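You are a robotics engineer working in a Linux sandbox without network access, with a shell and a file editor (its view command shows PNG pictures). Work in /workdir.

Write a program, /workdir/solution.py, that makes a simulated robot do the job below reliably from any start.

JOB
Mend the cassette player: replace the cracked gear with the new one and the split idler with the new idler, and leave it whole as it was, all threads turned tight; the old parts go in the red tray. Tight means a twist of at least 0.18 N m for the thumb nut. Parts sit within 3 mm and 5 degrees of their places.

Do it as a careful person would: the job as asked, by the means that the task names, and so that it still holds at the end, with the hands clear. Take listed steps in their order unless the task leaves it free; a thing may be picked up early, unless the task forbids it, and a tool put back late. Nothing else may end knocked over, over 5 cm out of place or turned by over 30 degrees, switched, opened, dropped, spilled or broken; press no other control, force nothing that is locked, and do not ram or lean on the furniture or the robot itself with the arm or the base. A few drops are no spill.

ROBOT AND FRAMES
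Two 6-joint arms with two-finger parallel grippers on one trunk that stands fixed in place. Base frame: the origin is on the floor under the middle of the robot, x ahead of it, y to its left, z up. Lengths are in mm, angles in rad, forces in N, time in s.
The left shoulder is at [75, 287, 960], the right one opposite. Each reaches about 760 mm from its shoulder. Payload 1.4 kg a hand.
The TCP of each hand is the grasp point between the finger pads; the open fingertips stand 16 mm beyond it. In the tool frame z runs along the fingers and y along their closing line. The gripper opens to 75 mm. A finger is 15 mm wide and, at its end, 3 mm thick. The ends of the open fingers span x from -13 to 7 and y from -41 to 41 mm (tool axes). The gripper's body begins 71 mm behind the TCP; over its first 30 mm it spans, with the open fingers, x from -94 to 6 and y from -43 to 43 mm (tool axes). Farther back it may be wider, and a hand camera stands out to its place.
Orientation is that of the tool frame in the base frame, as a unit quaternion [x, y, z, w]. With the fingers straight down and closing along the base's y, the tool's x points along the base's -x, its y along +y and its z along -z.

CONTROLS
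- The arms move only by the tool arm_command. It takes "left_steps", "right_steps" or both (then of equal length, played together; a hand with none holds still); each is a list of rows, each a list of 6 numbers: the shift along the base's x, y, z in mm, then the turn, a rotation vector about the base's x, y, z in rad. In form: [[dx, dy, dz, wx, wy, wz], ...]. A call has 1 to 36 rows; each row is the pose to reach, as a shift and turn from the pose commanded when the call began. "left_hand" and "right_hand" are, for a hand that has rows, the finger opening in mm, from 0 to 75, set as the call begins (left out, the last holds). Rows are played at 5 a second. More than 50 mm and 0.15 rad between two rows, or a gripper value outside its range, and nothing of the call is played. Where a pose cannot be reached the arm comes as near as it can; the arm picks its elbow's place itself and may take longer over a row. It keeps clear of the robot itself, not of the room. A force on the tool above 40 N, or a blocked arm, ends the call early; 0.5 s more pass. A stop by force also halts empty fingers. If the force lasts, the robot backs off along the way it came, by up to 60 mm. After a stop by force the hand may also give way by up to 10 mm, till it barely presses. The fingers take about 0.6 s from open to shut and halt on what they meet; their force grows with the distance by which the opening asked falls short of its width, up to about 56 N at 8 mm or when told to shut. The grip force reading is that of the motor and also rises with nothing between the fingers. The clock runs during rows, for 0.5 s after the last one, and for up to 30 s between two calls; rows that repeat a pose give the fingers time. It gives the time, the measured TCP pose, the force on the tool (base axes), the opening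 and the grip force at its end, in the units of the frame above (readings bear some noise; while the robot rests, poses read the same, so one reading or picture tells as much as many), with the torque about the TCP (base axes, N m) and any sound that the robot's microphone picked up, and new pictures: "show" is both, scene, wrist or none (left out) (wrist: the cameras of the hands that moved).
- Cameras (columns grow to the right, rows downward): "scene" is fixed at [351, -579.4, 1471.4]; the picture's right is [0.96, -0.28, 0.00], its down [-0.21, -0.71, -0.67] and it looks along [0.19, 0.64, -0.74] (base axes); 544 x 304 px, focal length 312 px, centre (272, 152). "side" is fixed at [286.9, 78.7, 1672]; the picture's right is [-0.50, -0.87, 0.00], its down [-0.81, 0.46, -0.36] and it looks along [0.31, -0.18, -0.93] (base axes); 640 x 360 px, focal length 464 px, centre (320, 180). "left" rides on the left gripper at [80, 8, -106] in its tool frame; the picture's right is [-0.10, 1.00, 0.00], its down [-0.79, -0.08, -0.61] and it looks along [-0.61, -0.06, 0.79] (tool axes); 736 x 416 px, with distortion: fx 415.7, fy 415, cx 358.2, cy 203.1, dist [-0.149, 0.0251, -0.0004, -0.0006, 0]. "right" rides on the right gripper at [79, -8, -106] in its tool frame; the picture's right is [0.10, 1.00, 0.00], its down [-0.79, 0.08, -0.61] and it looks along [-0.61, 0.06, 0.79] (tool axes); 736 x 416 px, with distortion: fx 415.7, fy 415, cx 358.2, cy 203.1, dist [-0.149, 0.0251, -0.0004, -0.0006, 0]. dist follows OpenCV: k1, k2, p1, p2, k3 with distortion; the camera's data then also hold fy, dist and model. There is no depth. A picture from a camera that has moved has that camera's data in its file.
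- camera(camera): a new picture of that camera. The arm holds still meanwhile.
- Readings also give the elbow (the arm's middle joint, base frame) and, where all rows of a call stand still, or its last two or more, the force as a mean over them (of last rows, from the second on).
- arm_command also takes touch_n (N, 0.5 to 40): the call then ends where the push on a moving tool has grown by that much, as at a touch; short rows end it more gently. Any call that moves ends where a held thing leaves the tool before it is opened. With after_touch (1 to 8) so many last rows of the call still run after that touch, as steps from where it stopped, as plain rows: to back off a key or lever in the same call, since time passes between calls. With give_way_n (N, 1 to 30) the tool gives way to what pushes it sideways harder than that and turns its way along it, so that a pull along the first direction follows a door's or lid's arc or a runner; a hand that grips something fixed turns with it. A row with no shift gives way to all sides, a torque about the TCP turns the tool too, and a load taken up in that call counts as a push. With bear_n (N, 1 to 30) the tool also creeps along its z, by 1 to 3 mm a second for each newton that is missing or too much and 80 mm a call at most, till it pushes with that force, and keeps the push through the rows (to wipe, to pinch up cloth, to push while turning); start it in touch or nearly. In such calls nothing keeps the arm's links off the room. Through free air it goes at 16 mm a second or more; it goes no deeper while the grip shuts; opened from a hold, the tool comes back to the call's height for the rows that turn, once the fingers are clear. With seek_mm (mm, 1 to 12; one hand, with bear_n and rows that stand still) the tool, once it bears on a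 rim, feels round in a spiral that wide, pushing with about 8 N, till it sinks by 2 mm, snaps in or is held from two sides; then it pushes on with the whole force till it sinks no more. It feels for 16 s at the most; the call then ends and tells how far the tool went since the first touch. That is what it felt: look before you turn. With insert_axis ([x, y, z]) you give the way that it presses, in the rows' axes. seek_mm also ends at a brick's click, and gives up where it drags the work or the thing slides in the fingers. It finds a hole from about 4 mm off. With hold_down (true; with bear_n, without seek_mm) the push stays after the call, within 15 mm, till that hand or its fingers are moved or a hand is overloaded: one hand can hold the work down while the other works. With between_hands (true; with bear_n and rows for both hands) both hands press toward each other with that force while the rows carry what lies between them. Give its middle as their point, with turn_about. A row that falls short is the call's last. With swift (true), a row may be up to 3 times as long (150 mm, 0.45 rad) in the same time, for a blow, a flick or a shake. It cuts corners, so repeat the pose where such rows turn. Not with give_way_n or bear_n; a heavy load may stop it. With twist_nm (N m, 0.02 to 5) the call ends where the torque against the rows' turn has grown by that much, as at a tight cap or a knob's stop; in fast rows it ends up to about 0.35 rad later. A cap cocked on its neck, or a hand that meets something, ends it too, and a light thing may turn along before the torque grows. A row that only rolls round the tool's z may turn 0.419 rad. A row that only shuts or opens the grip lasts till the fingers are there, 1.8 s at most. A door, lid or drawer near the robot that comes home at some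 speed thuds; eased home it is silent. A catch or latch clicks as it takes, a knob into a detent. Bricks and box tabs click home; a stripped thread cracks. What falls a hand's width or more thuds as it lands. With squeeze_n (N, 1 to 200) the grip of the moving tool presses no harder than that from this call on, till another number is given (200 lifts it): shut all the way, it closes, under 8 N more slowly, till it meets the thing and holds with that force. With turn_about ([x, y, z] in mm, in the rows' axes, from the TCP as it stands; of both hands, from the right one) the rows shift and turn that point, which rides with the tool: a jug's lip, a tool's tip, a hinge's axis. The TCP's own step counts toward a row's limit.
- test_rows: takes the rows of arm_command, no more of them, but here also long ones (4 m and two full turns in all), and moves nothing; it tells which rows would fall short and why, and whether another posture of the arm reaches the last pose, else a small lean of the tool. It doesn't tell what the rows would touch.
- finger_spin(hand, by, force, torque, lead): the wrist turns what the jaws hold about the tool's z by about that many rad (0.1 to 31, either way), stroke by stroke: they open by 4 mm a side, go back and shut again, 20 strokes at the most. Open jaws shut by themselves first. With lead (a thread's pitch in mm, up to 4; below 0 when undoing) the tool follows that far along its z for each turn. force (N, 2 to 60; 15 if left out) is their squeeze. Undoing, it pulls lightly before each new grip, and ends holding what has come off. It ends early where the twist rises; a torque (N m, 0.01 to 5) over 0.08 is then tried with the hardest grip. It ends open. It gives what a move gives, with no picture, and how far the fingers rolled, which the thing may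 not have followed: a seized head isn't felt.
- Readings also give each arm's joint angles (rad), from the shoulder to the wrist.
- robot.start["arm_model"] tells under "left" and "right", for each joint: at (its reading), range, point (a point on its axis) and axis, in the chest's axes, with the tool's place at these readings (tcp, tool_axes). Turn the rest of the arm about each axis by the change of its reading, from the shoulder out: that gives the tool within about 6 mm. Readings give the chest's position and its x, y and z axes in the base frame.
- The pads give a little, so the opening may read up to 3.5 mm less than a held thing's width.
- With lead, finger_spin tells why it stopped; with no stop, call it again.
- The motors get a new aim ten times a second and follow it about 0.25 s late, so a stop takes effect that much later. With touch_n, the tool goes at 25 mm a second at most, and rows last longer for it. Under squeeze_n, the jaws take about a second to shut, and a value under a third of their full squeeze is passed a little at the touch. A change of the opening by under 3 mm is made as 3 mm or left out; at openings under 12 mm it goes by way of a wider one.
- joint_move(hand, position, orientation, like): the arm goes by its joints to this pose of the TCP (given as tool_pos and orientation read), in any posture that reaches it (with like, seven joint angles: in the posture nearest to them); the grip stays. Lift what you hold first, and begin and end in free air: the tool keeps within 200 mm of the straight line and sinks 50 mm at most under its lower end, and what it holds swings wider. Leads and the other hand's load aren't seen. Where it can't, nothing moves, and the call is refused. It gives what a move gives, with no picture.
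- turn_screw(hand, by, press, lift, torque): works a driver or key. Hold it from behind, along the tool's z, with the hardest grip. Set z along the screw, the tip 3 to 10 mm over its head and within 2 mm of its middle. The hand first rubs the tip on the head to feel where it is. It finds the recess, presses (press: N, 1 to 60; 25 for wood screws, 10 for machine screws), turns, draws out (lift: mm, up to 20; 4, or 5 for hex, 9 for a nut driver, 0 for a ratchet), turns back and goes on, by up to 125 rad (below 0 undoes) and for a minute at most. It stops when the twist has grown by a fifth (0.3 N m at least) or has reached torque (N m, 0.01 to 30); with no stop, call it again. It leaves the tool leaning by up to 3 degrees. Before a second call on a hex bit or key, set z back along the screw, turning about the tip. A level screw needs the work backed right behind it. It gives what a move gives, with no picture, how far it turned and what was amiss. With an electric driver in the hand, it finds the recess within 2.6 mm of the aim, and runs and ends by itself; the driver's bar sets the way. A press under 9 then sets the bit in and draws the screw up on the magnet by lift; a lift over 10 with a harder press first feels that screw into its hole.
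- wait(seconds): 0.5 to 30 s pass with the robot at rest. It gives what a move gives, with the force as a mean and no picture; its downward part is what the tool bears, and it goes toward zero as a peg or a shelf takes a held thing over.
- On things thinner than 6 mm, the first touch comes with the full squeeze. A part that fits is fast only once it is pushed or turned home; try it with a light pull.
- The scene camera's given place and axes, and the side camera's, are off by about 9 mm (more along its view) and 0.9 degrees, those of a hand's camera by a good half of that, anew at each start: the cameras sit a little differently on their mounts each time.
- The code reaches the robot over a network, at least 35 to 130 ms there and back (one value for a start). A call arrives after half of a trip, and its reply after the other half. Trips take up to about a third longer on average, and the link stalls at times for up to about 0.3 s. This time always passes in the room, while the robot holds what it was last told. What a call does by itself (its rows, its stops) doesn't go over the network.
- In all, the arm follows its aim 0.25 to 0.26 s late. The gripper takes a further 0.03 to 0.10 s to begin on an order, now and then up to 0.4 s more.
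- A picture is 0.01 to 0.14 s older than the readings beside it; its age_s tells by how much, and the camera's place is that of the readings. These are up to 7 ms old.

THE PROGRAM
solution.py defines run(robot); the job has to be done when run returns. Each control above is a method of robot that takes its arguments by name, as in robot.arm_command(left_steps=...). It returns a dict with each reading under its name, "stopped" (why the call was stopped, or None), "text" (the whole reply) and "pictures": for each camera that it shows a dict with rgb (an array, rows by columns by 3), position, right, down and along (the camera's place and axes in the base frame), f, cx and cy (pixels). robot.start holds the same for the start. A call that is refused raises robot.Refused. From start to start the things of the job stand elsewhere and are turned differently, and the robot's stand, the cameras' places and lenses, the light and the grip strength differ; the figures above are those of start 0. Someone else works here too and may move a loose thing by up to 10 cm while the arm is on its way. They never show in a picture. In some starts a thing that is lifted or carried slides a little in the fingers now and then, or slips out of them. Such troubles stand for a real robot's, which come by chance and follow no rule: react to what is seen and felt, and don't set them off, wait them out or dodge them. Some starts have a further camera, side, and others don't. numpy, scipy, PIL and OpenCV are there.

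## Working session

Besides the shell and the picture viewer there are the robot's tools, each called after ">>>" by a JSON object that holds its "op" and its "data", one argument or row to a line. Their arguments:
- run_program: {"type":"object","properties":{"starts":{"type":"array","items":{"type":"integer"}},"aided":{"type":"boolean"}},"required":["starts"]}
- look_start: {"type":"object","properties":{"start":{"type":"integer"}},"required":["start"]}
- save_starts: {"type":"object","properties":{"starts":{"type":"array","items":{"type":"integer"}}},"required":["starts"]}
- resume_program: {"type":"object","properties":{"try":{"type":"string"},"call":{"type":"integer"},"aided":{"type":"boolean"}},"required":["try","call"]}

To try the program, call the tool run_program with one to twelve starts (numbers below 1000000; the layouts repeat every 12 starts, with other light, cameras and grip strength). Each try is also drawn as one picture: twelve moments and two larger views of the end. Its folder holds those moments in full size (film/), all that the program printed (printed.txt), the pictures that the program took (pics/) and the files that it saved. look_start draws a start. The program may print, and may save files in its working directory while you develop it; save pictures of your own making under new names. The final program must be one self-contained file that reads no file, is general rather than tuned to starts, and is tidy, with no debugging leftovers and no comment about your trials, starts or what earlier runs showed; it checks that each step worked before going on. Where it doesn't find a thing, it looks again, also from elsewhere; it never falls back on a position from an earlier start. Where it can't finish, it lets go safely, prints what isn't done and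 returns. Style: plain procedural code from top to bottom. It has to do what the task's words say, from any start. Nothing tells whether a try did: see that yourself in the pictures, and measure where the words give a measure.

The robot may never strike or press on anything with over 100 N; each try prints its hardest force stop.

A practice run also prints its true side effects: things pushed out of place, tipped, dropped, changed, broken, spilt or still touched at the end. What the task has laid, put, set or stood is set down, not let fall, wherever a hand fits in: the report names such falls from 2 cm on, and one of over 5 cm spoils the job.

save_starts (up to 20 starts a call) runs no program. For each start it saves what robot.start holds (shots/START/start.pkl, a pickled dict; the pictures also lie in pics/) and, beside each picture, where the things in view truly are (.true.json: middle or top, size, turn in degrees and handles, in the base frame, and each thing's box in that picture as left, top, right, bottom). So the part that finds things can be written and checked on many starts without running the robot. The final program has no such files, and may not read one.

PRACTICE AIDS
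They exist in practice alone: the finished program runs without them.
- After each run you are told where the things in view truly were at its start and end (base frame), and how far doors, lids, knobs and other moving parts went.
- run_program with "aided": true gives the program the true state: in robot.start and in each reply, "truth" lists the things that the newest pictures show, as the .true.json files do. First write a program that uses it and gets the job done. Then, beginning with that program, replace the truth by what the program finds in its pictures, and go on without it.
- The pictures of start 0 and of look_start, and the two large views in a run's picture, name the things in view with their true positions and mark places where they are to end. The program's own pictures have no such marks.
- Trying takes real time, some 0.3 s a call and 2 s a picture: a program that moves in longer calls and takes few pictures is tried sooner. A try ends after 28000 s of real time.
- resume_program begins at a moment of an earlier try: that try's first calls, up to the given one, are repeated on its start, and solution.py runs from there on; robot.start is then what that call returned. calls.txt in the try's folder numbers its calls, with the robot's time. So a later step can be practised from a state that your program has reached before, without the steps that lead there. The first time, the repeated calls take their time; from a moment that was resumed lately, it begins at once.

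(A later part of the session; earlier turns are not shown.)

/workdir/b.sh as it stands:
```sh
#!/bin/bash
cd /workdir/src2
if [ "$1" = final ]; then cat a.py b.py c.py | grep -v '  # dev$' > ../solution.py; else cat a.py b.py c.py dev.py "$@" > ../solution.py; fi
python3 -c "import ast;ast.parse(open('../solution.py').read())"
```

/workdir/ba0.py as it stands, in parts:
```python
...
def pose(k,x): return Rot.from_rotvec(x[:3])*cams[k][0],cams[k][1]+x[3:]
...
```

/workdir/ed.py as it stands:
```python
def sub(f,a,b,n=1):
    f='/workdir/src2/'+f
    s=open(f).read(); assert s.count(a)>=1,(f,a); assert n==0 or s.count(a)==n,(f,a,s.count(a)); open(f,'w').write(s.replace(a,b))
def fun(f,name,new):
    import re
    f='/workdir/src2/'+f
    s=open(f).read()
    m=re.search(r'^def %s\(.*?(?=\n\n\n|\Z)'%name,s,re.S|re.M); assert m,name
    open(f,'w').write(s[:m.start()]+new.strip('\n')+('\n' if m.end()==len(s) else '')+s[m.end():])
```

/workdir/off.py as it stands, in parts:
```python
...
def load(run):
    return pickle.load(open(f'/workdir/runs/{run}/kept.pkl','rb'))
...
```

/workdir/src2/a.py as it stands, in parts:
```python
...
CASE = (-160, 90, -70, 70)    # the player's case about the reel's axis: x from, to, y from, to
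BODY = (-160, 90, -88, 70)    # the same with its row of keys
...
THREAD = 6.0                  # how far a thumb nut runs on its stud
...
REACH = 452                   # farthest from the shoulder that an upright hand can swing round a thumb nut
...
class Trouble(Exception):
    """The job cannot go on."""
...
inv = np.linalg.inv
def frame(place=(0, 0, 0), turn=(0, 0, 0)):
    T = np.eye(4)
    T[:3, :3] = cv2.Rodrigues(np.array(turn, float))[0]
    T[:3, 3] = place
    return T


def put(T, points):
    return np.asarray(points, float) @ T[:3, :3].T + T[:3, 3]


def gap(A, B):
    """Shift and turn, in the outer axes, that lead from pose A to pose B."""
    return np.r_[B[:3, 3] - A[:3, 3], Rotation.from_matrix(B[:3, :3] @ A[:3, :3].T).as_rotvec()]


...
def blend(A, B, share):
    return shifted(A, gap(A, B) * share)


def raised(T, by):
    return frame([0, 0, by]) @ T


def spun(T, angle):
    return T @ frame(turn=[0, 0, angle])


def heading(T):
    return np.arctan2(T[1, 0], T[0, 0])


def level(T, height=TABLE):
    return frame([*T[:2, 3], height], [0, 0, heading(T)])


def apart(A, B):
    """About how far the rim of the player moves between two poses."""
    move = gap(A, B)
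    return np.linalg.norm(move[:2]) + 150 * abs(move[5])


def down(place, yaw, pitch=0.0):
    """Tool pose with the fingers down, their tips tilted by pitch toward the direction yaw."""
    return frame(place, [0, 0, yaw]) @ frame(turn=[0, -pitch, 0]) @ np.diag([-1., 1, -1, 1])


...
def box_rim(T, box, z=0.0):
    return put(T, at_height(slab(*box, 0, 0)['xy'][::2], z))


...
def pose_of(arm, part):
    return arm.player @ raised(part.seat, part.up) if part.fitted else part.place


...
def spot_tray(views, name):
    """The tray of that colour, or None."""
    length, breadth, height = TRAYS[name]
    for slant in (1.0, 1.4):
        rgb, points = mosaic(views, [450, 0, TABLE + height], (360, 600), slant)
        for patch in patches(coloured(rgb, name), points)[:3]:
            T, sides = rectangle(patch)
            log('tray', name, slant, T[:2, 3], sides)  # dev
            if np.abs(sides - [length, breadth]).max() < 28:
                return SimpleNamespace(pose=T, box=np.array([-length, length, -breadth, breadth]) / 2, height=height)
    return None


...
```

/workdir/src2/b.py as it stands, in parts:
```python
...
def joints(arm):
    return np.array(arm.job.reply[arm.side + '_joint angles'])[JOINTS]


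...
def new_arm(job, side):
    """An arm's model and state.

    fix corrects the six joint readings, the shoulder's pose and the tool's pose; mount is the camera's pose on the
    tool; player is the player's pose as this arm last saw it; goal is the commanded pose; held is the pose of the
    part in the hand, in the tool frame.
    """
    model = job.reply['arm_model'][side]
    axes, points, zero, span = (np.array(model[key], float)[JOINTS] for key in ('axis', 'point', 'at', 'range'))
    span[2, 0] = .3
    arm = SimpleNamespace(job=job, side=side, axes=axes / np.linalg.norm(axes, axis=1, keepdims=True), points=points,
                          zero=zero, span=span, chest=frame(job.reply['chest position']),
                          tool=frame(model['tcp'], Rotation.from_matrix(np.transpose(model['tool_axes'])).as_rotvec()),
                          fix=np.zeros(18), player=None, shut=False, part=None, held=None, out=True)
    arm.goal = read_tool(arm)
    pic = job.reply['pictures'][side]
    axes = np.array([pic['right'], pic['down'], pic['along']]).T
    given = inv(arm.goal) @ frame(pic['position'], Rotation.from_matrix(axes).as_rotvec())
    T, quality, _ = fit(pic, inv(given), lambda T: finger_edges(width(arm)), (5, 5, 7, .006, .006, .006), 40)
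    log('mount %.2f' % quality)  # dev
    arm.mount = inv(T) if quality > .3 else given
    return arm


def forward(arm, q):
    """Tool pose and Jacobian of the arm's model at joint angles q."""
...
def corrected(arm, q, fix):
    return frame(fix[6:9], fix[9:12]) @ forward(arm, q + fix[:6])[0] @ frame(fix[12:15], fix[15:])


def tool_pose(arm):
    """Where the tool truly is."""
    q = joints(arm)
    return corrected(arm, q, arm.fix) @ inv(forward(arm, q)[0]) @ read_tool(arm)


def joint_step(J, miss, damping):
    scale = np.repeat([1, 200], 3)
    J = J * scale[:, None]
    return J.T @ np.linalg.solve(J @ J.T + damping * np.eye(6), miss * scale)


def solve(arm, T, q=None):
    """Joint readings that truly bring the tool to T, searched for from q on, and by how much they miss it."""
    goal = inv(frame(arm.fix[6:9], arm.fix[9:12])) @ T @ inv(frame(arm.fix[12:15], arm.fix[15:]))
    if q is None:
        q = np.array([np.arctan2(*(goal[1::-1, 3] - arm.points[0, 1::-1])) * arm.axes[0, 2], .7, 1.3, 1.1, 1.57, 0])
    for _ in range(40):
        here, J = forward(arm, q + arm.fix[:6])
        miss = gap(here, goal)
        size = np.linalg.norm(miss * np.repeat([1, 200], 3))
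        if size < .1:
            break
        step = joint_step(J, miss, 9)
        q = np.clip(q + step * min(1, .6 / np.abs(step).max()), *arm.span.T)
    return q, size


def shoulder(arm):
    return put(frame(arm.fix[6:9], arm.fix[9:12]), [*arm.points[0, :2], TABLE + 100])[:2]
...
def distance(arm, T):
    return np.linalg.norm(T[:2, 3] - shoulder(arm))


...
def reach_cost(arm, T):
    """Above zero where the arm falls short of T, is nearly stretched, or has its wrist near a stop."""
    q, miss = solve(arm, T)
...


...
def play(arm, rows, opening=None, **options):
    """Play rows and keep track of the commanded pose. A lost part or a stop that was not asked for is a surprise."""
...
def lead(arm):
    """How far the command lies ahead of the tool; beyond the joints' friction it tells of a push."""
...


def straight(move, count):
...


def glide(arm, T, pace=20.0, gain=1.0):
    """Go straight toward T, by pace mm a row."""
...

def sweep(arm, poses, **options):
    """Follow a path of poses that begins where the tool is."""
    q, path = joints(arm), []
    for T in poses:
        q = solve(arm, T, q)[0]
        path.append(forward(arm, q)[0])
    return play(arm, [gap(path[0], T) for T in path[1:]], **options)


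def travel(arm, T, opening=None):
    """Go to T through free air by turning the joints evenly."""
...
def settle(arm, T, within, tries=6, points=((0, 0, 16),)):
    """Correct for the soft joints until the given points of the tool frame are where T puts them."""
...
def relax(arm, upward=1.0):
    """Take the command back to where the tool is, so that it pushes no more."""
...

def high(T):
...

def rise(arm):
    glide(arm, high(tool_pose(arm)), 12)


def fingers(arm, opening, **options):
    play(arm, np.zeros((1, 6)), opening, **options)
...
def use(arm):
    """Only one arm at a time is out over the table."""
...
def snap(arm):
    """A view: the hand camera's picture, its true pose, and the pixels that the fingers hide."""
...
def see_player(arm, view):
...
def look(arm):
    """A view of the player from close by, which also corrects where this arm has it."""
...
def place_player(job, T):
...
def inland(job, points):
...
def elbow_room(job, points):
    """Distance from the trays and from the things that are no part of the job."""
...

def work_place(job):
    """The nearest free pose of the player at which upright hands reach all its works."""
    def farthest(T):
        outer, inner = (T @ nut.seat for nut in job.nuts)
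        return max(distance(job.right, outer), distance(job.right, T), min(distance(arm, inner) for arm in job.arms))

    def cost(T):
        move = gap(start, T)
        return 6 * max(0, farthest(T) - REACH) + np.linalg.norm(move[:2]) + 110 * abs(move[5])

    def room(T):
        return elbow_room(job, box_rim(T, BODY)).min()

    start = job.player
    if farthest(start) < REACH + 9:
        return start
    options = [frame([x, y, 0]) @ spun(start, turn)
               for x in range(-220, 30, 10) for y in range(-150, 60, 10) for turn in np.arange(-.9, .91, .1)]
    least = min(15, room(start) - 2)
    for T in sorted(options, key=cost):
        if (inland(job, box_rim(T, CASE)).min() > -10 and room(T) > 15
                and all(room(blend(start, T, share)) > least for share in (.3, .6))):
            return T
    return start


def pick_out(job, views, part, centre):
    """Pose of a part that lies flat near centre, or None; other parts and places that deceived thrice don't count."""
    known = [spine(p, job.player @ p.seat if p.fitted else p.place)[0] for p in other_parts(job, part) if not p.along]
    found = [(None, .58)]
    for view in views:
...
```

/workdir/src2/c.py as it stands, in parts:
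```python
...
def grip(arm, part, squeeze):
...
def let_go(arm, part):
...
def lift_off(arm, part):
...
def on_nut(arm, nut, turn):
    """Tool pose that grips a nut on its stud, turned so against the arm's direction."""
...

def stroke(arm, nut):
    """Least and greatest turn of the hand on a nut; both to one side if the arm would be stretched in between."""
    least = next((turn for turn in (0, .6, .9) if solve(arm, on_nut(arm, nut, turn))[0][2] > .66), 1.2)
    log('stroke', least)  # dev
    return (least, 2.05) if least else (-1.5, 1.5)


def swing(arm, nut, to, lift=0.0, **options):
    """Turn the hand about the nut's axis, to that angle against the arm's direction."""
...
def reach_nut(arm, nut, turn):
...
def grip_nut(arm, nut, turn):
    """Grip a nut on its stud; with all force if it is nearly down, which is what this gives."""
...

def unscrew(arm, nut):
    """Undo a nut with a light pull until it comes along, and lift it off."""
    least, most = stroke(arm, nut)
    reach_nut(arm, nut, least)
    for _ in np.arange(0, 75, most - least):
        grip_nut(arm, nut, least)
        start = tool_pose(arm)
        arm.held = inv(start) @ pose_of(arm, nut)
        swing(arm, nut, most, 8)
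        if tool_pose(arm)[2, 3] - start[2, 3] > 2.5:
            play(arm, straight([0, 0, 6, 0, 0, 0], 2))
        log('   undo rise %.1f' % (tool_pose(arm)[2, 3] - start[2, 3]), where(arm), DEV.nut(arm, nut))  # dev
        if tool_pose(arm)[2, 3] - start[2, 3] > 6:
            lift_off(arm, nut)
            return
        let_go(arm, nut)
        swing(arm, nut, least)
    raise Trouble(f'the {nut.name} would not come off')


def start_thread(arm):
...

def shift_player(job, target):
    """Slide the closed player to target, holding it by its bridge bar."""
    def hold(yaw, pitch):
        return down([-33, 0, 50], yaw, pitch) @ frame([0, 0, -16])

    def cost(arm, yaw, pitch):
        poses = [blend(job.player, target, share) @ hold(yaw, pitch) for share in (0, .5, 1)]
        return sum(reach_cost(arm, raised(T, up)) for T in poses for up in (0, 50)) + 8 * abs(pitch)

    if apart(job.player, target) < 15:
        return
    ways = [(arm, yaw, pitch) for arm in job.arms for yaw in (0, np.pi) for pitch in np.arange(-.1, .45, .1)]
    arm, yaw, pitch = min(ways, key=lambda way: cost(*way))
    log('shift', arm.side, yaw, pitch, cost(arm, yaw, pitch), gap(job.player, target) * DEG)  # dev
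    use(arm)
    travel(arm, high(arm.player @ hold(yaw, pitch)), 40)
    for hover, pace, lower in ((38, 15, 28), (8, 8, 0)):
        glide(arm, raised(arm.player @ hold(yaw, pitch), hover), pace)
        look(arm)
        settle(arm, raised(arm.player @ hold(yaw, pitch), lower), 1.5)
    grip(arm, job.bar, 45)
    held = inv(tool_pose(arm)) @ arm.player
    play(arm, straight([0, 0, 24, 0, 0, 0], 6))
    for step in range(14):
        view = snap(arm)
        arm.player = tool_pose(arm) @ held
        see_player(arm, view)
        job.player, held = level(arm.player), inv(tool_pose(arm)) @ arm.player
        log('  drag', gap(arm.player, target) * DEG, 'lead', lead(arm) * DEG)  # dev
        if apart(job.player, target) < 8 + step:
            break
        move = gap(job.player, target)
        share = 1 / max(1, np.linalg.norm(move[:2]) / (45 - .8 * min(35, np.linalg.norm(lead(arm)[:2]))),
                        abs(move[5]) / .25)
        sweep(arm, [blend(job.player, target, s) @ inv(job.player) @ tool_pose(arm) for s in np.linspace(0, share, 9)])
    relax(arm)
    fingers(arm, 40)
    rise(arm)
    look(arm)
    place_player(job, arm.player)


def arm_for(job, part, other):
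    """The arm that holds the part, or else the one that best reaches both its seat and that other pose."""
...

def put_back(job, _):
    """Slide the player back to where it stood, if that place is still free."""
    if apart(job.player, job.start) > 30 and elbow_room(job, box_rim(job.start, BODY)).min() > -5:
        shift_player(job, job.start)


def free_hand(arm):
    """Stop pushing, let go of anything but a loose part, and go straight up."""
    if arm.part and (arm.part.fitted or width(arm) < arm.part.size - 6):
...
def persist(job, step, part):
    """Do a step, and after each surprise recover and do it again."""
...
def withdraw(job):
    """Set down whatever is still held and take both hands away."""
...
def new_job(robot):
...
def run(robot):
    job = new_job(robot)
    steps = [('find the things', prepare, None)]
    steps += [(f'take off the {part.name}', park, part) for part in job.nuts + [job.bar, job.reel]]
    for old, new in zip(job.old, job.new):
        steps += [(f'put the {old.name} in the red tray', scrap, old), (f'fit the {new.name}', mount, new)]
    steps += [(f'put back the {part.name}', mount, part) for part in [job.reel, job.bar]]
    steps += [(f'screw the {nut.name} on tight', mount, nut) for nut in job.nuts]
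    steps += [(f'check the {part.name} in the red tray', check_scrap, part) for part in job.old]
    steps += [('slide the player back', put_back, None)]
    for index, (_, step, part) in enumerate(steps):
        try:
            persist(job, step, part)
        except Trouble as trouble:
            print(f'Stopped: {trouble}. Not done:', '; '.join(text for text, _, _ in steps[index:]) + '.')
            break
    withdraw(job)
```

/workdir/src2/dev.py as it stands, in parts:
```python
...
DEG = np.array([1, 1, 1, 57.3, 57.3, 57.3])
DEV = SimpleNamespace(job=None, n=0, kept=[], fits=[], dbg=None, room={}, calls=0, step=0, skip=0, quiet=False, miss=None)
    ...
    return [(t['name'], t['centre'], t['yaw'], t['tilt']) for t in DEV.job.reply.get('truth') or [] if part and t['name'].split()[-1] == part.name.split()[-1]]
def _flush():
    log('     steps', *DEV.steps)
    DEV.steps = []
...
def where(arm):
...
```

```bash
cd /workdir && cp -r src2 src2_bak030 && cat > e1.py <<'E'
exec(open('/workdir/ed.py').read())
sub('b.py',"    span[2, 0] = .3\n","    span[2, 0], span[3] = .55, .97 * span[3]\n")
sub('b.py','''    fix corrects the six joint readings, the shoulder's pose and the tool's pose; mount is the camera's pose on the
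    tool; player is the player's pose as this arm last saw it; goal is the commanded pose; held is the pose of the
    part in the hand, in the tool frame.
''','''    span keeps the elbow bent and the wrist off its stops; fix corrects the six joint readings, the shoulder's pose and
    the tool's pose; mount is the camera's pose on the tool; player is the player's pose as this arm last saw it; goal
    is the commanded pose; held is the pose of the part in the hand, in the tool frame.
''')
fun('b.py','solve','''
def solve(arm, T, q=None):
    """Joint readings that truly bring the tool nearest to T, searched for from q on, and by how much they miss it."""
    goal = inv(frame(arm.fix[6:9], arm.fix[9:12])) @ T @ inv(frame(arm.fix[12:15], arm.fix[15:]))
    if q is None:
        q = np.array([np.arctan2(*(goal[1::-1, 3] - arm.points[0, 1::-1])) * arm.axes[0, 2], .7, 1.3, 1.1, 1.57, 0])
    for _ in range(40):
        q = np.clip(q, *arm.span.T)
        here, J = forward(arm, q + arm.fix[:6])
        miss = gap(here, goal)
        step = joint_step(J, miss, 9)
        step = joint_step(J * np.where(step > 0, q < arm.span[:, 1], q > arm.span[:, 0]), miss, 9)
        if np.abs(step).max() < 2e-4:
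            break
        q = q + step * min(1, .6 / np.abs(step).max())
    return np.clip(q, *arm.span.T), np.linalg.norm(miss * np.repeat([1, 200], 3))
''')
fun('b.py','sweep','''
def sweep(arm, poses, **options):
    """Follow a path of poses that begins where the tool is."""
    q, path = joints(arm), []
    for T in poses:
        q = solve(arm, T, q)[0]
        path.append(forward(arm, q)[0] @ inv(corrected(arm, q, arm.fix)) @ T)
    return play(arm, [gap(path[0], T) for T in path[1:]], **options)
''')
fun('b.py','rise','''
def rise(arm):
    """Go up to the travelling height, as straight as the arm can."""
    glide(arm, corrected(arm, solve(arm, high(tool_pose(arm)), joints(arm))[0], arm.fix), 12)
''')
fun('c.py','stroke','''
def stroke(arm, nut):
    """Least and greatest turn of the hand on a nut; both to one side if the arm would be stretched in between."""
    least = next((turn for turn in (0, .6, .9, 1.2) if solve(arm, raised(on_nut(arm, nut, turn), 25))[1] < 1), 1.4)
    log('stroke', least)  # dev
    return (least, 2.05) if least else (-1.5, 1.5)
''')
fun('c.py','unscrew','''
def unscrew(arm, nut):
    """Undo a nut with a light pull until it comes along, and lift it off."""
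    least, most = stroke(arm, nut)
    reach_nut(arm, nut, most)
    for _ in np.arange(0, 75, most - least):
        swing(arm, nut, least)
        grip_nut(arm, nut, least)
        start = tool_pose(arm)
        arm.held = inv(start) @ pose_of(arm, nut)
        swing(arm, nut, most, 8)
        log('   undo rise %.1f' % (tool_pose(arm)[2, 3] - start[2, 3]), where(arm), DEV.nut(arm, nut))  # dev
        if nut.up > THREAD / 2 and tool_pose(arm)[2, 3] - start[2, 3] > 2.5:
            play(arm, straight([0, 0, 6, 0, 0, 0], 2))
            if tool_pose(arm)[2, 3] - start[2, 3] > 6:
                lift_off(arm, nut)
                return
        let_go(arm, nut)
    raise Trouble(f'the {nut.name} would not come off')
''')
fun('b.py','work_place','''
def work_place(job):
    """The nearest free pose of the player at which upright hands reach all its works."""
    def farthest(T):
        outer, inner = (T @ nut.seat for nut in job.nuts)
        return max(distance(job.right, outer), distance(job.right, T), min(distance(arm, inner) for arm in job.arms))

    def off_mat(T):
        return -inland(job, put(T, [[x, y, 0] for x in CASE[:2] for y in CASE[2:]])).min()

    def cost(T):
        move = gap(start, T)
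        effort = np.linalg.norm(move[:2]) + 110 * abs(move[5])
        return effort + 6 * max(0, farthest(T) - REACH) + 2.5 * max(0, off_mat(T) - 10)

    def room(T):
        return elbow_room(job, box_rim(T, BODY)).min()

    start = job.player
    if farthest(start) < REACH + 9:
        return start
    options = [frame([x, y, 0]) @ spun(start, turn)
               for x in range(-220, 30, 10) for y in range(-150, 60, 10) for turn in np.arange(-.9, .91, .1)]
    least = min(12, room(start) - 2)
    for T in sorted(options, key=cost):
        if off_mat(T) < 45 and room(T) > 12 and all(room(blend(start, T, share)) > least for share in (.3, .6)):
            log('work place', farthest(start), farthest(T), off_mat(T), room(T))  # dev
            return T
    return start
''')
fun('c.py','shift_player','''
def shift_player(job, target):
    """Take the closed player by its bridge bar and move it to target, just off the table."""
    def hold(yaw, pitch):
        return down([-33, 0, 50], yaw, pitch) @ frame([0, 0, -16])

    def cost(arm, yaw, pitch):
        poses = [blend(job.player, target, share) @ hold(yaw, pitch) for share in (0, .5, 1)]
        return sum(reach_cost(arm, raised(T, up)) for T in poses for up in (0, 60)) + 6 * abs(pitch)

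    if apart(job.player, target) < 15:
        return
    ways = [(arm, yaw, pitch) for arm in job.arms for yaw in (0, np.pi) for pitch in np.arange(-.1, .55, .1)]
    arm, yaw, pitch = min(ways, key=lambda way: cost(*way))
    log('shift', arm.side, yaw, pitch, cost(arm, yaw, pitch), gap(job.player, target) * DEG)  # dev
    use(arm)
    travel(arm, high(arm.player @ hold(yaw, pitch)), 40)
    for hover, pace, lower in ((38, 15, 28), (8, 8, 0)):
        glide(arm, raised(arm.player @ hold(yaw, pitch), hover), pace)
        look(arm)
        settle(arm, raised(arm.player @ hold(yaw, pitch), lower), 1.5)
    grip(arm, job.bar, 45)
    held, floor = inv(tool_pose(arm)) @ arm.player, tool_pose(arm)[2, 3]
    for step in range(14):
        while tool_pose(arm)[2, 3] < floor + 4 and lead(arm)[2] < 45:
            play(arm, straight([0, 0, 5, 0, 0, 0], 1))
            log('  lift %.1f' % (tool_pose(arm)[2, 3] - floor), lead(arm) * DEG, DEV.job.reply[arm.side + '_contact_force'])  # dev
        view = snap(arm)
        arm.player = tool_pose(arm) @ held
        see_player(arm, view)
        job.player, held = level(arm.player), inv(tool_pose(arm)) @ arm.player
        log('  drag', gap(arm.player, target) * DEG, 'lead', lead(arm) * DEG, 'up %.1f q2 %.2f' % (tool_pose(arm)[2, 3] - floor, joints(arm)[2]), DEV.player())  # dev
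        if apart(job.player, target) < 7 + step:
            break
        move = gap(job.player, target)
        share = 1 / max(1, np.linalg.norm(move[:2]) / (45 - .8 * min(35, np.linalg.norm(lead(arm)[:2]))),
                        abs(move[5]) / .25)
        sweep(arm, [blend(job.player, target, s) @ inv(job.player) @ tool_pose(arm) for s in np.linspace(0, share, 9)])
    relax(arm)
    log('  down %.1f' % (tool_pose(arm)[2, 3] - floor), lead(arm) * DEG, DEV.player())  # dev
    fingers(arm, 40)
    rise(arm)
    look(arm)
    place_player(job, arm.player)
''')
fun('c.py','put_back','''
def put_back(job, _):
    """Move the player back to about where it stood, if that place is still free."""
    away = apart(job.player, job.start)
    target = blend(job.start, job.player, 22 / max(away, 22))
    if away > 40 and elbow_room(job, box_rim(target, BODY)).min() > -5:
        shift_player(job, target)
''')
sub('c.py',"'slide the player back'","'move the player back'")
sub('dev.py',"def _flush():","""def _player():
    return [(t['centre'], t['yaw'], t['tilt']) for t in DEV.job.reply.get('truth') or [] if t['name'] == 'cassette player']
DEV.player = _player
def _flush():""")
E
python3 e1.py && cat > src2/x_shift.py <<'E'

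def _run(robot):
    job = new_job(robot)
    persist(job, prepare, None)
    persist(job, lambda job, _: shift_player(job, work_place(job)), None)
    for nut in job.nuts:
        arm = arm_for(job, nut, job.player @ nut.seat)
        log('nut', arm.side, distance(arm, job.player @ nut.seat), stroke(arm, nut))
    persist(job, put_back, None)
    withdraw(job)
E
./b.sh x_shift.py && cat > t2.py <<'E'
exec(open('off.py').read())
import time
def log(*a): print('   ',*a)
for s in range(12,24):
    job=pickle.load(open(f'runs/030_start{s}/ck1.pkl','rb'))[0]
    for arm in job.arms: arm.span[2,0]=.55; arm.span[3]*=.97
    t=time.time(); T=work_place(job); print(s,gap(job.player,T)*DEG,'%.1fs'%(time.time()-t))
E
python3 t2.py
```

```text
    work place 532.2892544472734 452.23643948711623 2.9094577168903015 14.370922193801382
12 [-60.   40.    0.    0.    0.   11.5] 1.2s
    work place 542.0280774752252 451.9632428856303 -9.466552284907436 28.782991546419694
13 [-100.    0.    0.    0.    0.   -0.] 1.3s
    work place 492.57432206804765 450.278363878747 2.375855363550045 30.047606705470244
14 [-30. -30.   0.   0.   0.  -0.] 1.3s
    work place 508.4505519101005 446.91113734698865 -120.42002131172308 15.302305069938171
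15 [-70. -10.   0.   0.   0.  -0.] 1.3s
    work place 475.2258374576935 452.8728368557034 -4.743194149629176 14.047476647568658
16 [-20. -10.   0.   0.   0.  -0.] 1.2s
    work place 484.6685001317026 451.61440314954956 -40.021751764002545 13.074162027588159
17 [-20.  -20.    0.    0.    0.    5.7] 1.3s
    work place 608.7158540476393 452.20819088486843 12.611425642373206 12.214111363159702
18 [-130.   -80.     0.     0.     0.   -28.7] 1.3s
    work place 530.2877652769629 450.6050482738053 -50.15105295063819 29.889563584843685
19 [-70. -40.   0.   0.   0.  -0.] 1.2s
    work place 566.8671692040701 447.27485669465034 -2.3212126039203724 17.822316726835638
20 [-140.  -20.    0.    0.    0.   -0.] 1.3s
    work place 540.707944274276 506.23484697036304 35.90399664122765 15.88551470255527
21 [-10.  -20.    0.    0.    0.   17.2] 1.3s
    work place 467.1025781211181 449.3027435216721 -28.769006687381932 38.15509891133112
22 [-20.   0.   0.   0.   0.  -0.] 1.3s
23 [0. 0. 0. 0. 0. 0.] 0.0s
```

```bash
cd /workdir && cat > t3.py <<'E'
exec(open('off.py').read())
import json,glob
for s in range(12,24):
    job=pickle.load(open(f'runs/030_start{s}/ck1.pkl','rb'))[0]
    d=json.load(open(glob.glob(f'/workdir/shots/{s}/pics/*scene*.true.json')[0]))
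    d=d if isinstance(d,list) else d.get('things',d)
    d={t['name']:t for t in d}
    P=frame(d['cassette player']['centre'],[0,0,np.radians(d['cassette player']['yaw'])])
    if s==12: print(d['red tray'],d['cassette player'])
    P=level(P@frame([35,9,0]))
    M=job.player@inv(P)
    o=[]
    for n in ('red','blue'):
        t=d[n+' tray']; T=M@frame(t['centre'],[0,0,np.radians(t['yaw'])])
        o+=[n,job.trays[n].pose[:2,3]-T[:2,3],'%.0f'%((np.degrees(heading(job.trays[n].pose)-heading(T))+90)%180-90)]
    print(s,*o,'frame',gap(P,job.player)[[0,1,5]]*[1,1,57.3],[l.split('tray')[1].strip() for l in open(f'runs/030_start{s}/log.txt') if ' tray red' in l][:2])
E
python3 t3.py
```

```text
{'name': 'red tray', 'centre': [526.0, -260.0, 752.0], 'size': [130.0, 160.0, 25.0], 'yaw': -93.0, 'tilt': 0, 'foot_top_z': [740.0, 765.0], 'box': [258, 215, 323, 268]} {'name': 'cassette player', 'centre': [487.0, -31.0, 776.0], 'size': [250.0, 158.0, 72.0], 'yaw': -109.0, 'tilt': 0, 'foot_top_z': [740.0, 811.0], 'box': [229, 137, 292, 214]}
12 red [-1.9  1.5] -90 blue [-10.    0.4] 90 frame [-1.8  0.3 -1.4] ['red 1.0 [ 517.4 -259.2] [166.2 136.5]']
13 red [-4.5  0.3] -90 blue [-5.3  1.5] 89 frame [9.2 3.2 0.2] ['red 1.0 [ 476.6 -329.7] [159.8 129.7]']
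14 red [-1.4 -5.9] 90 blue [-6.  -1.7] 90 frame [18.1 29.1  2.3] ['red 1.0 [ 556.4 -256. ] [167.  131.5]']
15 red [ 4.2 -2.1] -90 blue [-9.4  1. ] -89 frame [-5.4  0.5 -0.9] ['red 1.0 [ 378.8 -267. ] [157.9 129.6]']
16 red [-4.6  1.3] 89 blue [-15.8   0.6] 90 frame [ 9.8 12.3 -0.4] ['red 1.0 [ 575.9 -314.9] [165.5 135.1]']
17 red [-6.   1.2] 90 blue [-0.9  0.6] -90 frame [ 6.7 12.2  3.5] ['red 1.0 [ 556.6 -299.2] [164.6 133.3]']
18 red [-6.3  2.4] -90 blue [-7.3 -0.6] -89 frame [-5.9  6.9  1.4] ['red 1.0 [ 527.5 -174.1] [165.4 132.1]']
19 red [-1.6  2. ] -89 blue [-6.1 -0.4] -89 frame [-10.9  11.9   1.4] ['red 1.0 [ 489.3 -204.9] [163.  132.4]']
20 red [-3.8 -1.2] -87 blue [-2.2 -0. ] 90 frame [-8.  11.9 -0.6] ['red 1.0 [ 406.8 -146.3] [165.  139.2]']Traceback (most recent call last):
  File "/workdir/t3.py", line 14, in <module>
    t=d[n+' tray']; T=M@frame(t['centre'],[0,0,np.radians(t['yaw'])])
      ~^^^^^^^^^^^
KeyError: 'red tray'
```

```bash
cd /workdir && grep -h " tray " runs/030_start*/log.txt runs/025_start*/log.txt | grep -v check | sed 's/.*tray //' | awk '{print}' | sort | awk '{printf "%s | ", $0} END{print ""}' | sed 's/  */ /g' | cut -c1-3500
```

```text
blue 1.0 [346.7 231.5] [236. 165.8] | blue 1.0 [417.9 347.8] [235.1 166.6] | blue 1.0 [420. 346.5] [234. 171.] | blue 1.0 [451.3 296. ] [234.6 172.9] | blue 1.0 [451.5 298.5] [237. 171.] | blue 1.0 [461.7 187.4] [240.3 171.6] | blue 1.0 [467.7 189.4] [239.2 171.6] | blue 1.0 [468.2 199. ] [238.2 171.9] | blue 1.0 [470.3 197.7] [236.5 171. ] | blue 1.0 [477.8 178.5] [240.5 168.2] | blue 1.0 [481.5 175.5] [237. 171.] | blue 1.0 [504.9 340.5] [234.9 172.3] | blue 1.0 [508.9 338.7] [238. 170.2] | blue 1.0 [514.5 181.5] [231. 171.] | blue 1.0 [519.5 235.7] [236.2 168.9] | blue 1.0 [520.8 234.6] [236.2 174.7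] | blue 1.0 [523.7 266.3] [236.2 174.2] | blue 1.0 [524.8 263.5] [235.9 172.4] | blue 1.0 [554.9 177.8] [238.7 169.4] | blue 1.0 [555. 172.5] [240. 177.] | blue 1.0 [558.3 189.9] [226.7 171.7] | blue 1.0 [559.5 189.4] [228.5 172.8] | red 1.0 [ 378.8 -267. ] [157.9 129.6] | red 1.0 [ 406.8 -146.3] [165. 139.2] | red 1.0 [ 408.4 -140.9] [164.6 143.4] | red 1.0 [ 473. -330.6] [159.9 130.2] | red 1.0 [ 476.6 -329.7] [159.8 129.7] | red 1.0 [ 486.2 -299.9] [160.4 130.4] | red 1.0 [ 486.3 -301.1] [160.6 133.2] | red 1.0 [ 488.4 -205.4] [161.3 131.2] | red 1.0 [ 489.3 -204.9] [163. 132.4] | red 1.0 [ 499.4 -321.7] [167.4 133.6] | red 1.0 [ 513.9 -258.2] [163. 134.6] | red 1.0 [ 517.4 -259.2] [166.2 136.5] | red 1.0 [ 527.4 -175.7] [164.8 132.5] | red 1.0 [ 527.5 -174.1] [165.4 132.1] | red 1.0 [ 555. -300.] [162. 132.] | red 1.0 [ 556.4 -256. ] [167. 131.5] | red 1.0 [ 556.6 -299.2] [164.6 133.3] | red 1.0 [ 557.1 -252.6] [165. 130.9] | red 1.0 [ 568.3 -348.8] [137.5 123. ] | red 1.0 [ 568.6 -343.8] [139.4 121.2] | red 1.0 [ 574. -316.5] [163. 135.4] | red 1.0 [ 575.9 -314.9] [165.5 135.1] | 
```

```bash
cd /workdir && python3 - <<'E'
exec(open('/workdir/ed.py').read())
sub('a.py',".max() < 28:",".max() < 17:")
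E
./b.sh x_shift.py
```

```text
(no output)
```

>>> {"op": "run_program", "data": {
  "starts": [21,20,18,13],
  "aided": true
}}

```text
start 21: the program ran to its end; ended at 157 s after 113 calls; force stops 0; side effects: none; picture: runs/031_start21/film.png
truly, at the start (base frame, mm): cassette player middle [514.0, -93.0, 776.0], turned -106.0 degrees; gear middle [510.0, 165.0, 748.0], turned -90.0 degrees; idler middle [529.0, 235.0, 748.0], turned 130.0 degrees; reel wheel middle [513.0, -129.0, 782.0], turned -106.0 degrees; bridge bar middle [513.0, -129.0, 797.0], turned -106.0 degrees; thumb nut middle [530.0, -66.0, 808.0], turned -106.0 degrees; thumb nut middle [495.0, -191.0, 808.0], turned -106.0 degrees; cracked gear middle [498.0, -100.0, 777.0], turned -106.0 degrees; split idler middle [527.0, -154.0, 777.0], turned -106.0 degrees; deck scrap top [604.0, -331.0, 744.0], turned -79.0 degrees; blue tray middle [575.0, 185.0, 746.0], turned -90.0 degrees
truly, at the end (base frame, mm): cassette player middle [502.0, -109.0, 776.0], turned -100.0 degrees; gear middle [510.0, 165.0, 748.0], turned -90.0 degrees; idler middle [529.0, 235.0, 748.0], turned 130.0 degrees; reel wheel middle [505.0, -145.0, 782.0], turned -100.0 degrees; bridge bar middle [505.0, -145.0, 797.0], turned -100.0 degrees; thumb nut middle [517.0, -81.0, 808.0], turned -100.0 degrees; thumb nut middle [493.0, -209.0, 808.0], turned -100.0 degrees; cracked gear middle [488.0, -117.0, 777.0], turned -100.0 degrees; split idler middle [521.0, -169.0, 777.0], turned -100.0 degrees; deck scrap top [604.0, -331.0, 744.0], turned -79.0 degrees; red tray middle [604.0, -331.0, 752.0], turned -79.0 degrees; blue tray middle [575.0, 185.0, 746.0], turned -90.0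 degrees; orange t-shirt middle [691.0, 433.0, 781.0], its own corners (two of the hem, then the upper outer ends) [[690.0, 422.0, 783.0], [698.0, 426.0, 745.0], [710.0, 492.0, 745.0], [748.0, 390.0, 745.0]], the middle of its top edge [752.0, 438.0, 746.0], 17% lying open; teal tray middle [700.0, 440.0, 746.0], turned -90.0 degrees

start 20: the program ran to its end; ended at 156 s after 115 calls; force stops 0; side effects: none; picture: runs/031_start20/film.png
truly, at the start (base frame, mm): cassette player middle [491.0, 78.0, 776.0], turned -66.0 degrees; gear middle [360.0, 315.0, 748.0], turned -90.0 degrees; idler middle [396.0, 384.0, 748.0], turned -34.0 degrees; reel wheel middle [513.0, 50.0, 782.0], turned -66.0 degrees; bridge bar middle [513.0, 50.0, 797.0], turned -66.0 degrees; thumb nut middle [487.0, 109.0, 808.0], turned -66.0 degrees; thumb nut middle [540.0, -9.0, 808.0], turned -66.0 degrees; cracked gear middle [483.0, 63.0, 777.0], turned -66.0 degrees; split idler middle [540.0, 40.0, 777.0], turned -66.0 degrees; deck scrap top [421.0, -158.0, 744.0], turned -84.0 degrees; blue tray middle [425.0, 335.0, 746.0], turned -90.0 degrees; red tray middle [421.0, -158.0, 752.0], turned -84.0 degrees
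truly, at the end (base frame, mm): cassette player middle [464.0, 70.0, 776.0], turned -66.0 degrees; gear middle [360.0, 315.0, 748.0], turned -90.0 degrees; idler middle [396.0, 384.0, 748.0], turned -34.0 degrees; reel wheel middle [487.0, 42.0, 782.0], turned -66.0 degrees; bridge bar middle [487.0, 42.0, 797.0], turned -66.0 degrees; thumb nut middle [460.0, 102.0, 808.0], turned -66.0 degrees; thumb nut middle [513.0, -17.0, 808.0], turned -66.0 degrees; cracked gear middle [457.0, 55.0, 777.0], turned -66.0 degrees; split idler middle [514.0, 32.0, 777.0], turned -66.0 degrees; deck scrap top [421.0, -158.0, 744.0], turned -84.0 degrees; blue tray middle [425.0, 335.0, 746.0], turned -90.0 degrees; red tray middle [421.0, -158.0, 752.0], turned -84.0 degrees; yellow tub middle [560.0, -442.0, 762.0], turned -90.0 degrees; orange t-shirt middle [541.0, 583.0, 781.0], its own corners (two of the hem, then the upper outer ends) [[540.0, 572.0, 783.0], [548.0, 576.0, 745.0], [560.0, 643.0, 745.0], [598.0, 540.0, 745.0]], the middle of its top edge [602.0, 588.0, 746.0], 17% lying open; teal tray middle [550.0, 590.0, 746.0], turned -90.0 degrees

start 18: the program ran to its end; ended at 175 s after 120 calls; force stops 0; side effects: none; picture: runs/031_start18/film.png
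truly, at the start (base frame, mm): cassette player middle [524.0, 76.0, 776.0], turned -53.0 degrees; gear middle [460.0, 315.0, 748.0], turned -90.0 degrees; idler middle [470.0, 384.0, 748.0], turned 94.0 degrees; reel wheel middle [552.0, 53.0, 782.0], turned -53.0 degrees; bridge bar middle [552.0, 53.0, 797.0], turned -53.0 degrees; thumb nut middle [513.0, 105.0, 808.0], turned -53.0 degrees; thumb nut middle [591.0, 1.0, 808.0], turned -53.0 degrees; cracked gear middle [520.0, 59.0, 777.0], turned -53.0 degrees; split idler middle [581.0, 49.0, 777.0], turned -53.0 degrees; deck scrap top [534.0, -183.0, 744.0], turned -85.0 degrees; blue tray middle [525.0, 335.0, 746.0], turned -90.0 degrees; red tray middle [534.0, -183.0, 752.0], turned -85.0 degrees
truly, at the end (base frame, mm): cassette player middle [512.0, 68.0, 776.0], turned -56.0 degrees; gear middle [460.0, 315.0, 748.0], turned -90.0 degrees; idler middle [470.0, 384.0, 748.0], turned 94.0 degrees; reel wheel middle [539.0, 44.0, 782.0], turned -56.0 degrees; bridge bar middle [539.0, 44.0, 797.0], turned -56.0 degrees; thumb nut middle [503.0, 98.0, 808.0], turned -56.0 degrees; thumb nut middle [575.0, -10.0, 808.0], turned -56.0 degrees; cracked gear middle [508.0, 52.0, 777.0], turned -56.0 degrees; split idler middle [567.0, 38.0, 777.0], turned -56.0 degrees; deck scrap top [534.0, -183.0, 744.0], turned -85.0 degrees; blue tray middle [525.0, 335.0, 746.0], turned -90.0 degrees; red tray middle [534.0, -183.0, 752.0], turned -85.0 degrees; yellow tub middle [660.0, -442.0, 762.0], turned -90.0 degrees

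start 13: the program ran to its end; ended at 162 s after 110 calls; force stops 0; side effects: none; picture: runs/031_start13/film.png
truly, at the start (base frame, mm): cassette player middle [538.0, -99.0, 776.0], turned -146.0 degrees; gear middle [410.0, 154.0, 748.0], turned -90.0 degrees; idler middle [533.0, 231.0, 748.0], turned -61.0 degrees; reel wheel middle [515.0, -127.0, 782.0], turned -146.0 degrees; bridge bar middle [515.0, -127.0, 797.0], turned -146.0 degrees; thumb nut middle [568.0, -90.0, 808.0], turned -146.0 degrees; thumb nut middle [461.0, -163.0, 808.0], turned -146.0 degrees; cracked gear middle [522.0, -95.0, 777.0], turned -146.0 degrees; split idler middle [509.0, -155.0, 777.0], turned -146.0 degrees; deck scrap top [471.0, -333.0, 744.0], turned -100.0 degrees; red tray middle [471.0, -333.0, 752.0], turned -100.0 degrees; blue tray middle [475.0, 174.0, 746.0], turned -90.0 degrees
truly, at the end (base frame, mm): cassette player middle [510.0, -100.0, 776.0], turned -146.0 degrees; gear middle [410.0, 154.0, 748.0], turned -90.0 degrees; idler middle [533.0, 231.0, 748.0], turned -61.0 degrees; reel wheel middle [486.0, -127.0, 782.0], turned -146.0 degrees; bridge bar middle [486.0, -127.0, 797.0], turned -146.0 degrees; thumb nut middle [540.0, -90.0, 808.0], turned -146.0 degrees; thumb nut middle [432.0, -163.0, 808.0], turned -146.0 degrees; cracked gear middle [493.0, -95.0, 777.0], turned -146.0 degrees; split idler middle [480.0, -155.0, 777.0], turned -146.0 degrees; deck scrap top [471.0, -333.0, 744.0], turned -100.0 degrees; red tray middle [471.0, -333.0, 752.0], turned -100.0 degrees; blue tray middle [475.0, 174.0, 746.0], turned -90.0 degrees; orange t-shirt middle [591.0, 433.0, 781.0], its own corners (two of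 the hem, then the upper outer ends) [[590.0, 422.0, 783.0], [598.0, 426.0, 745.0], [610.0, 493.0, 745.0], [648.0, 390.0, 745.0]], the middle of its top edge [652.0, 438.0, 746.0], 17% lying open; teal tray middle [600.0, 440.0, 746.0], turned -90.0 degrees
```

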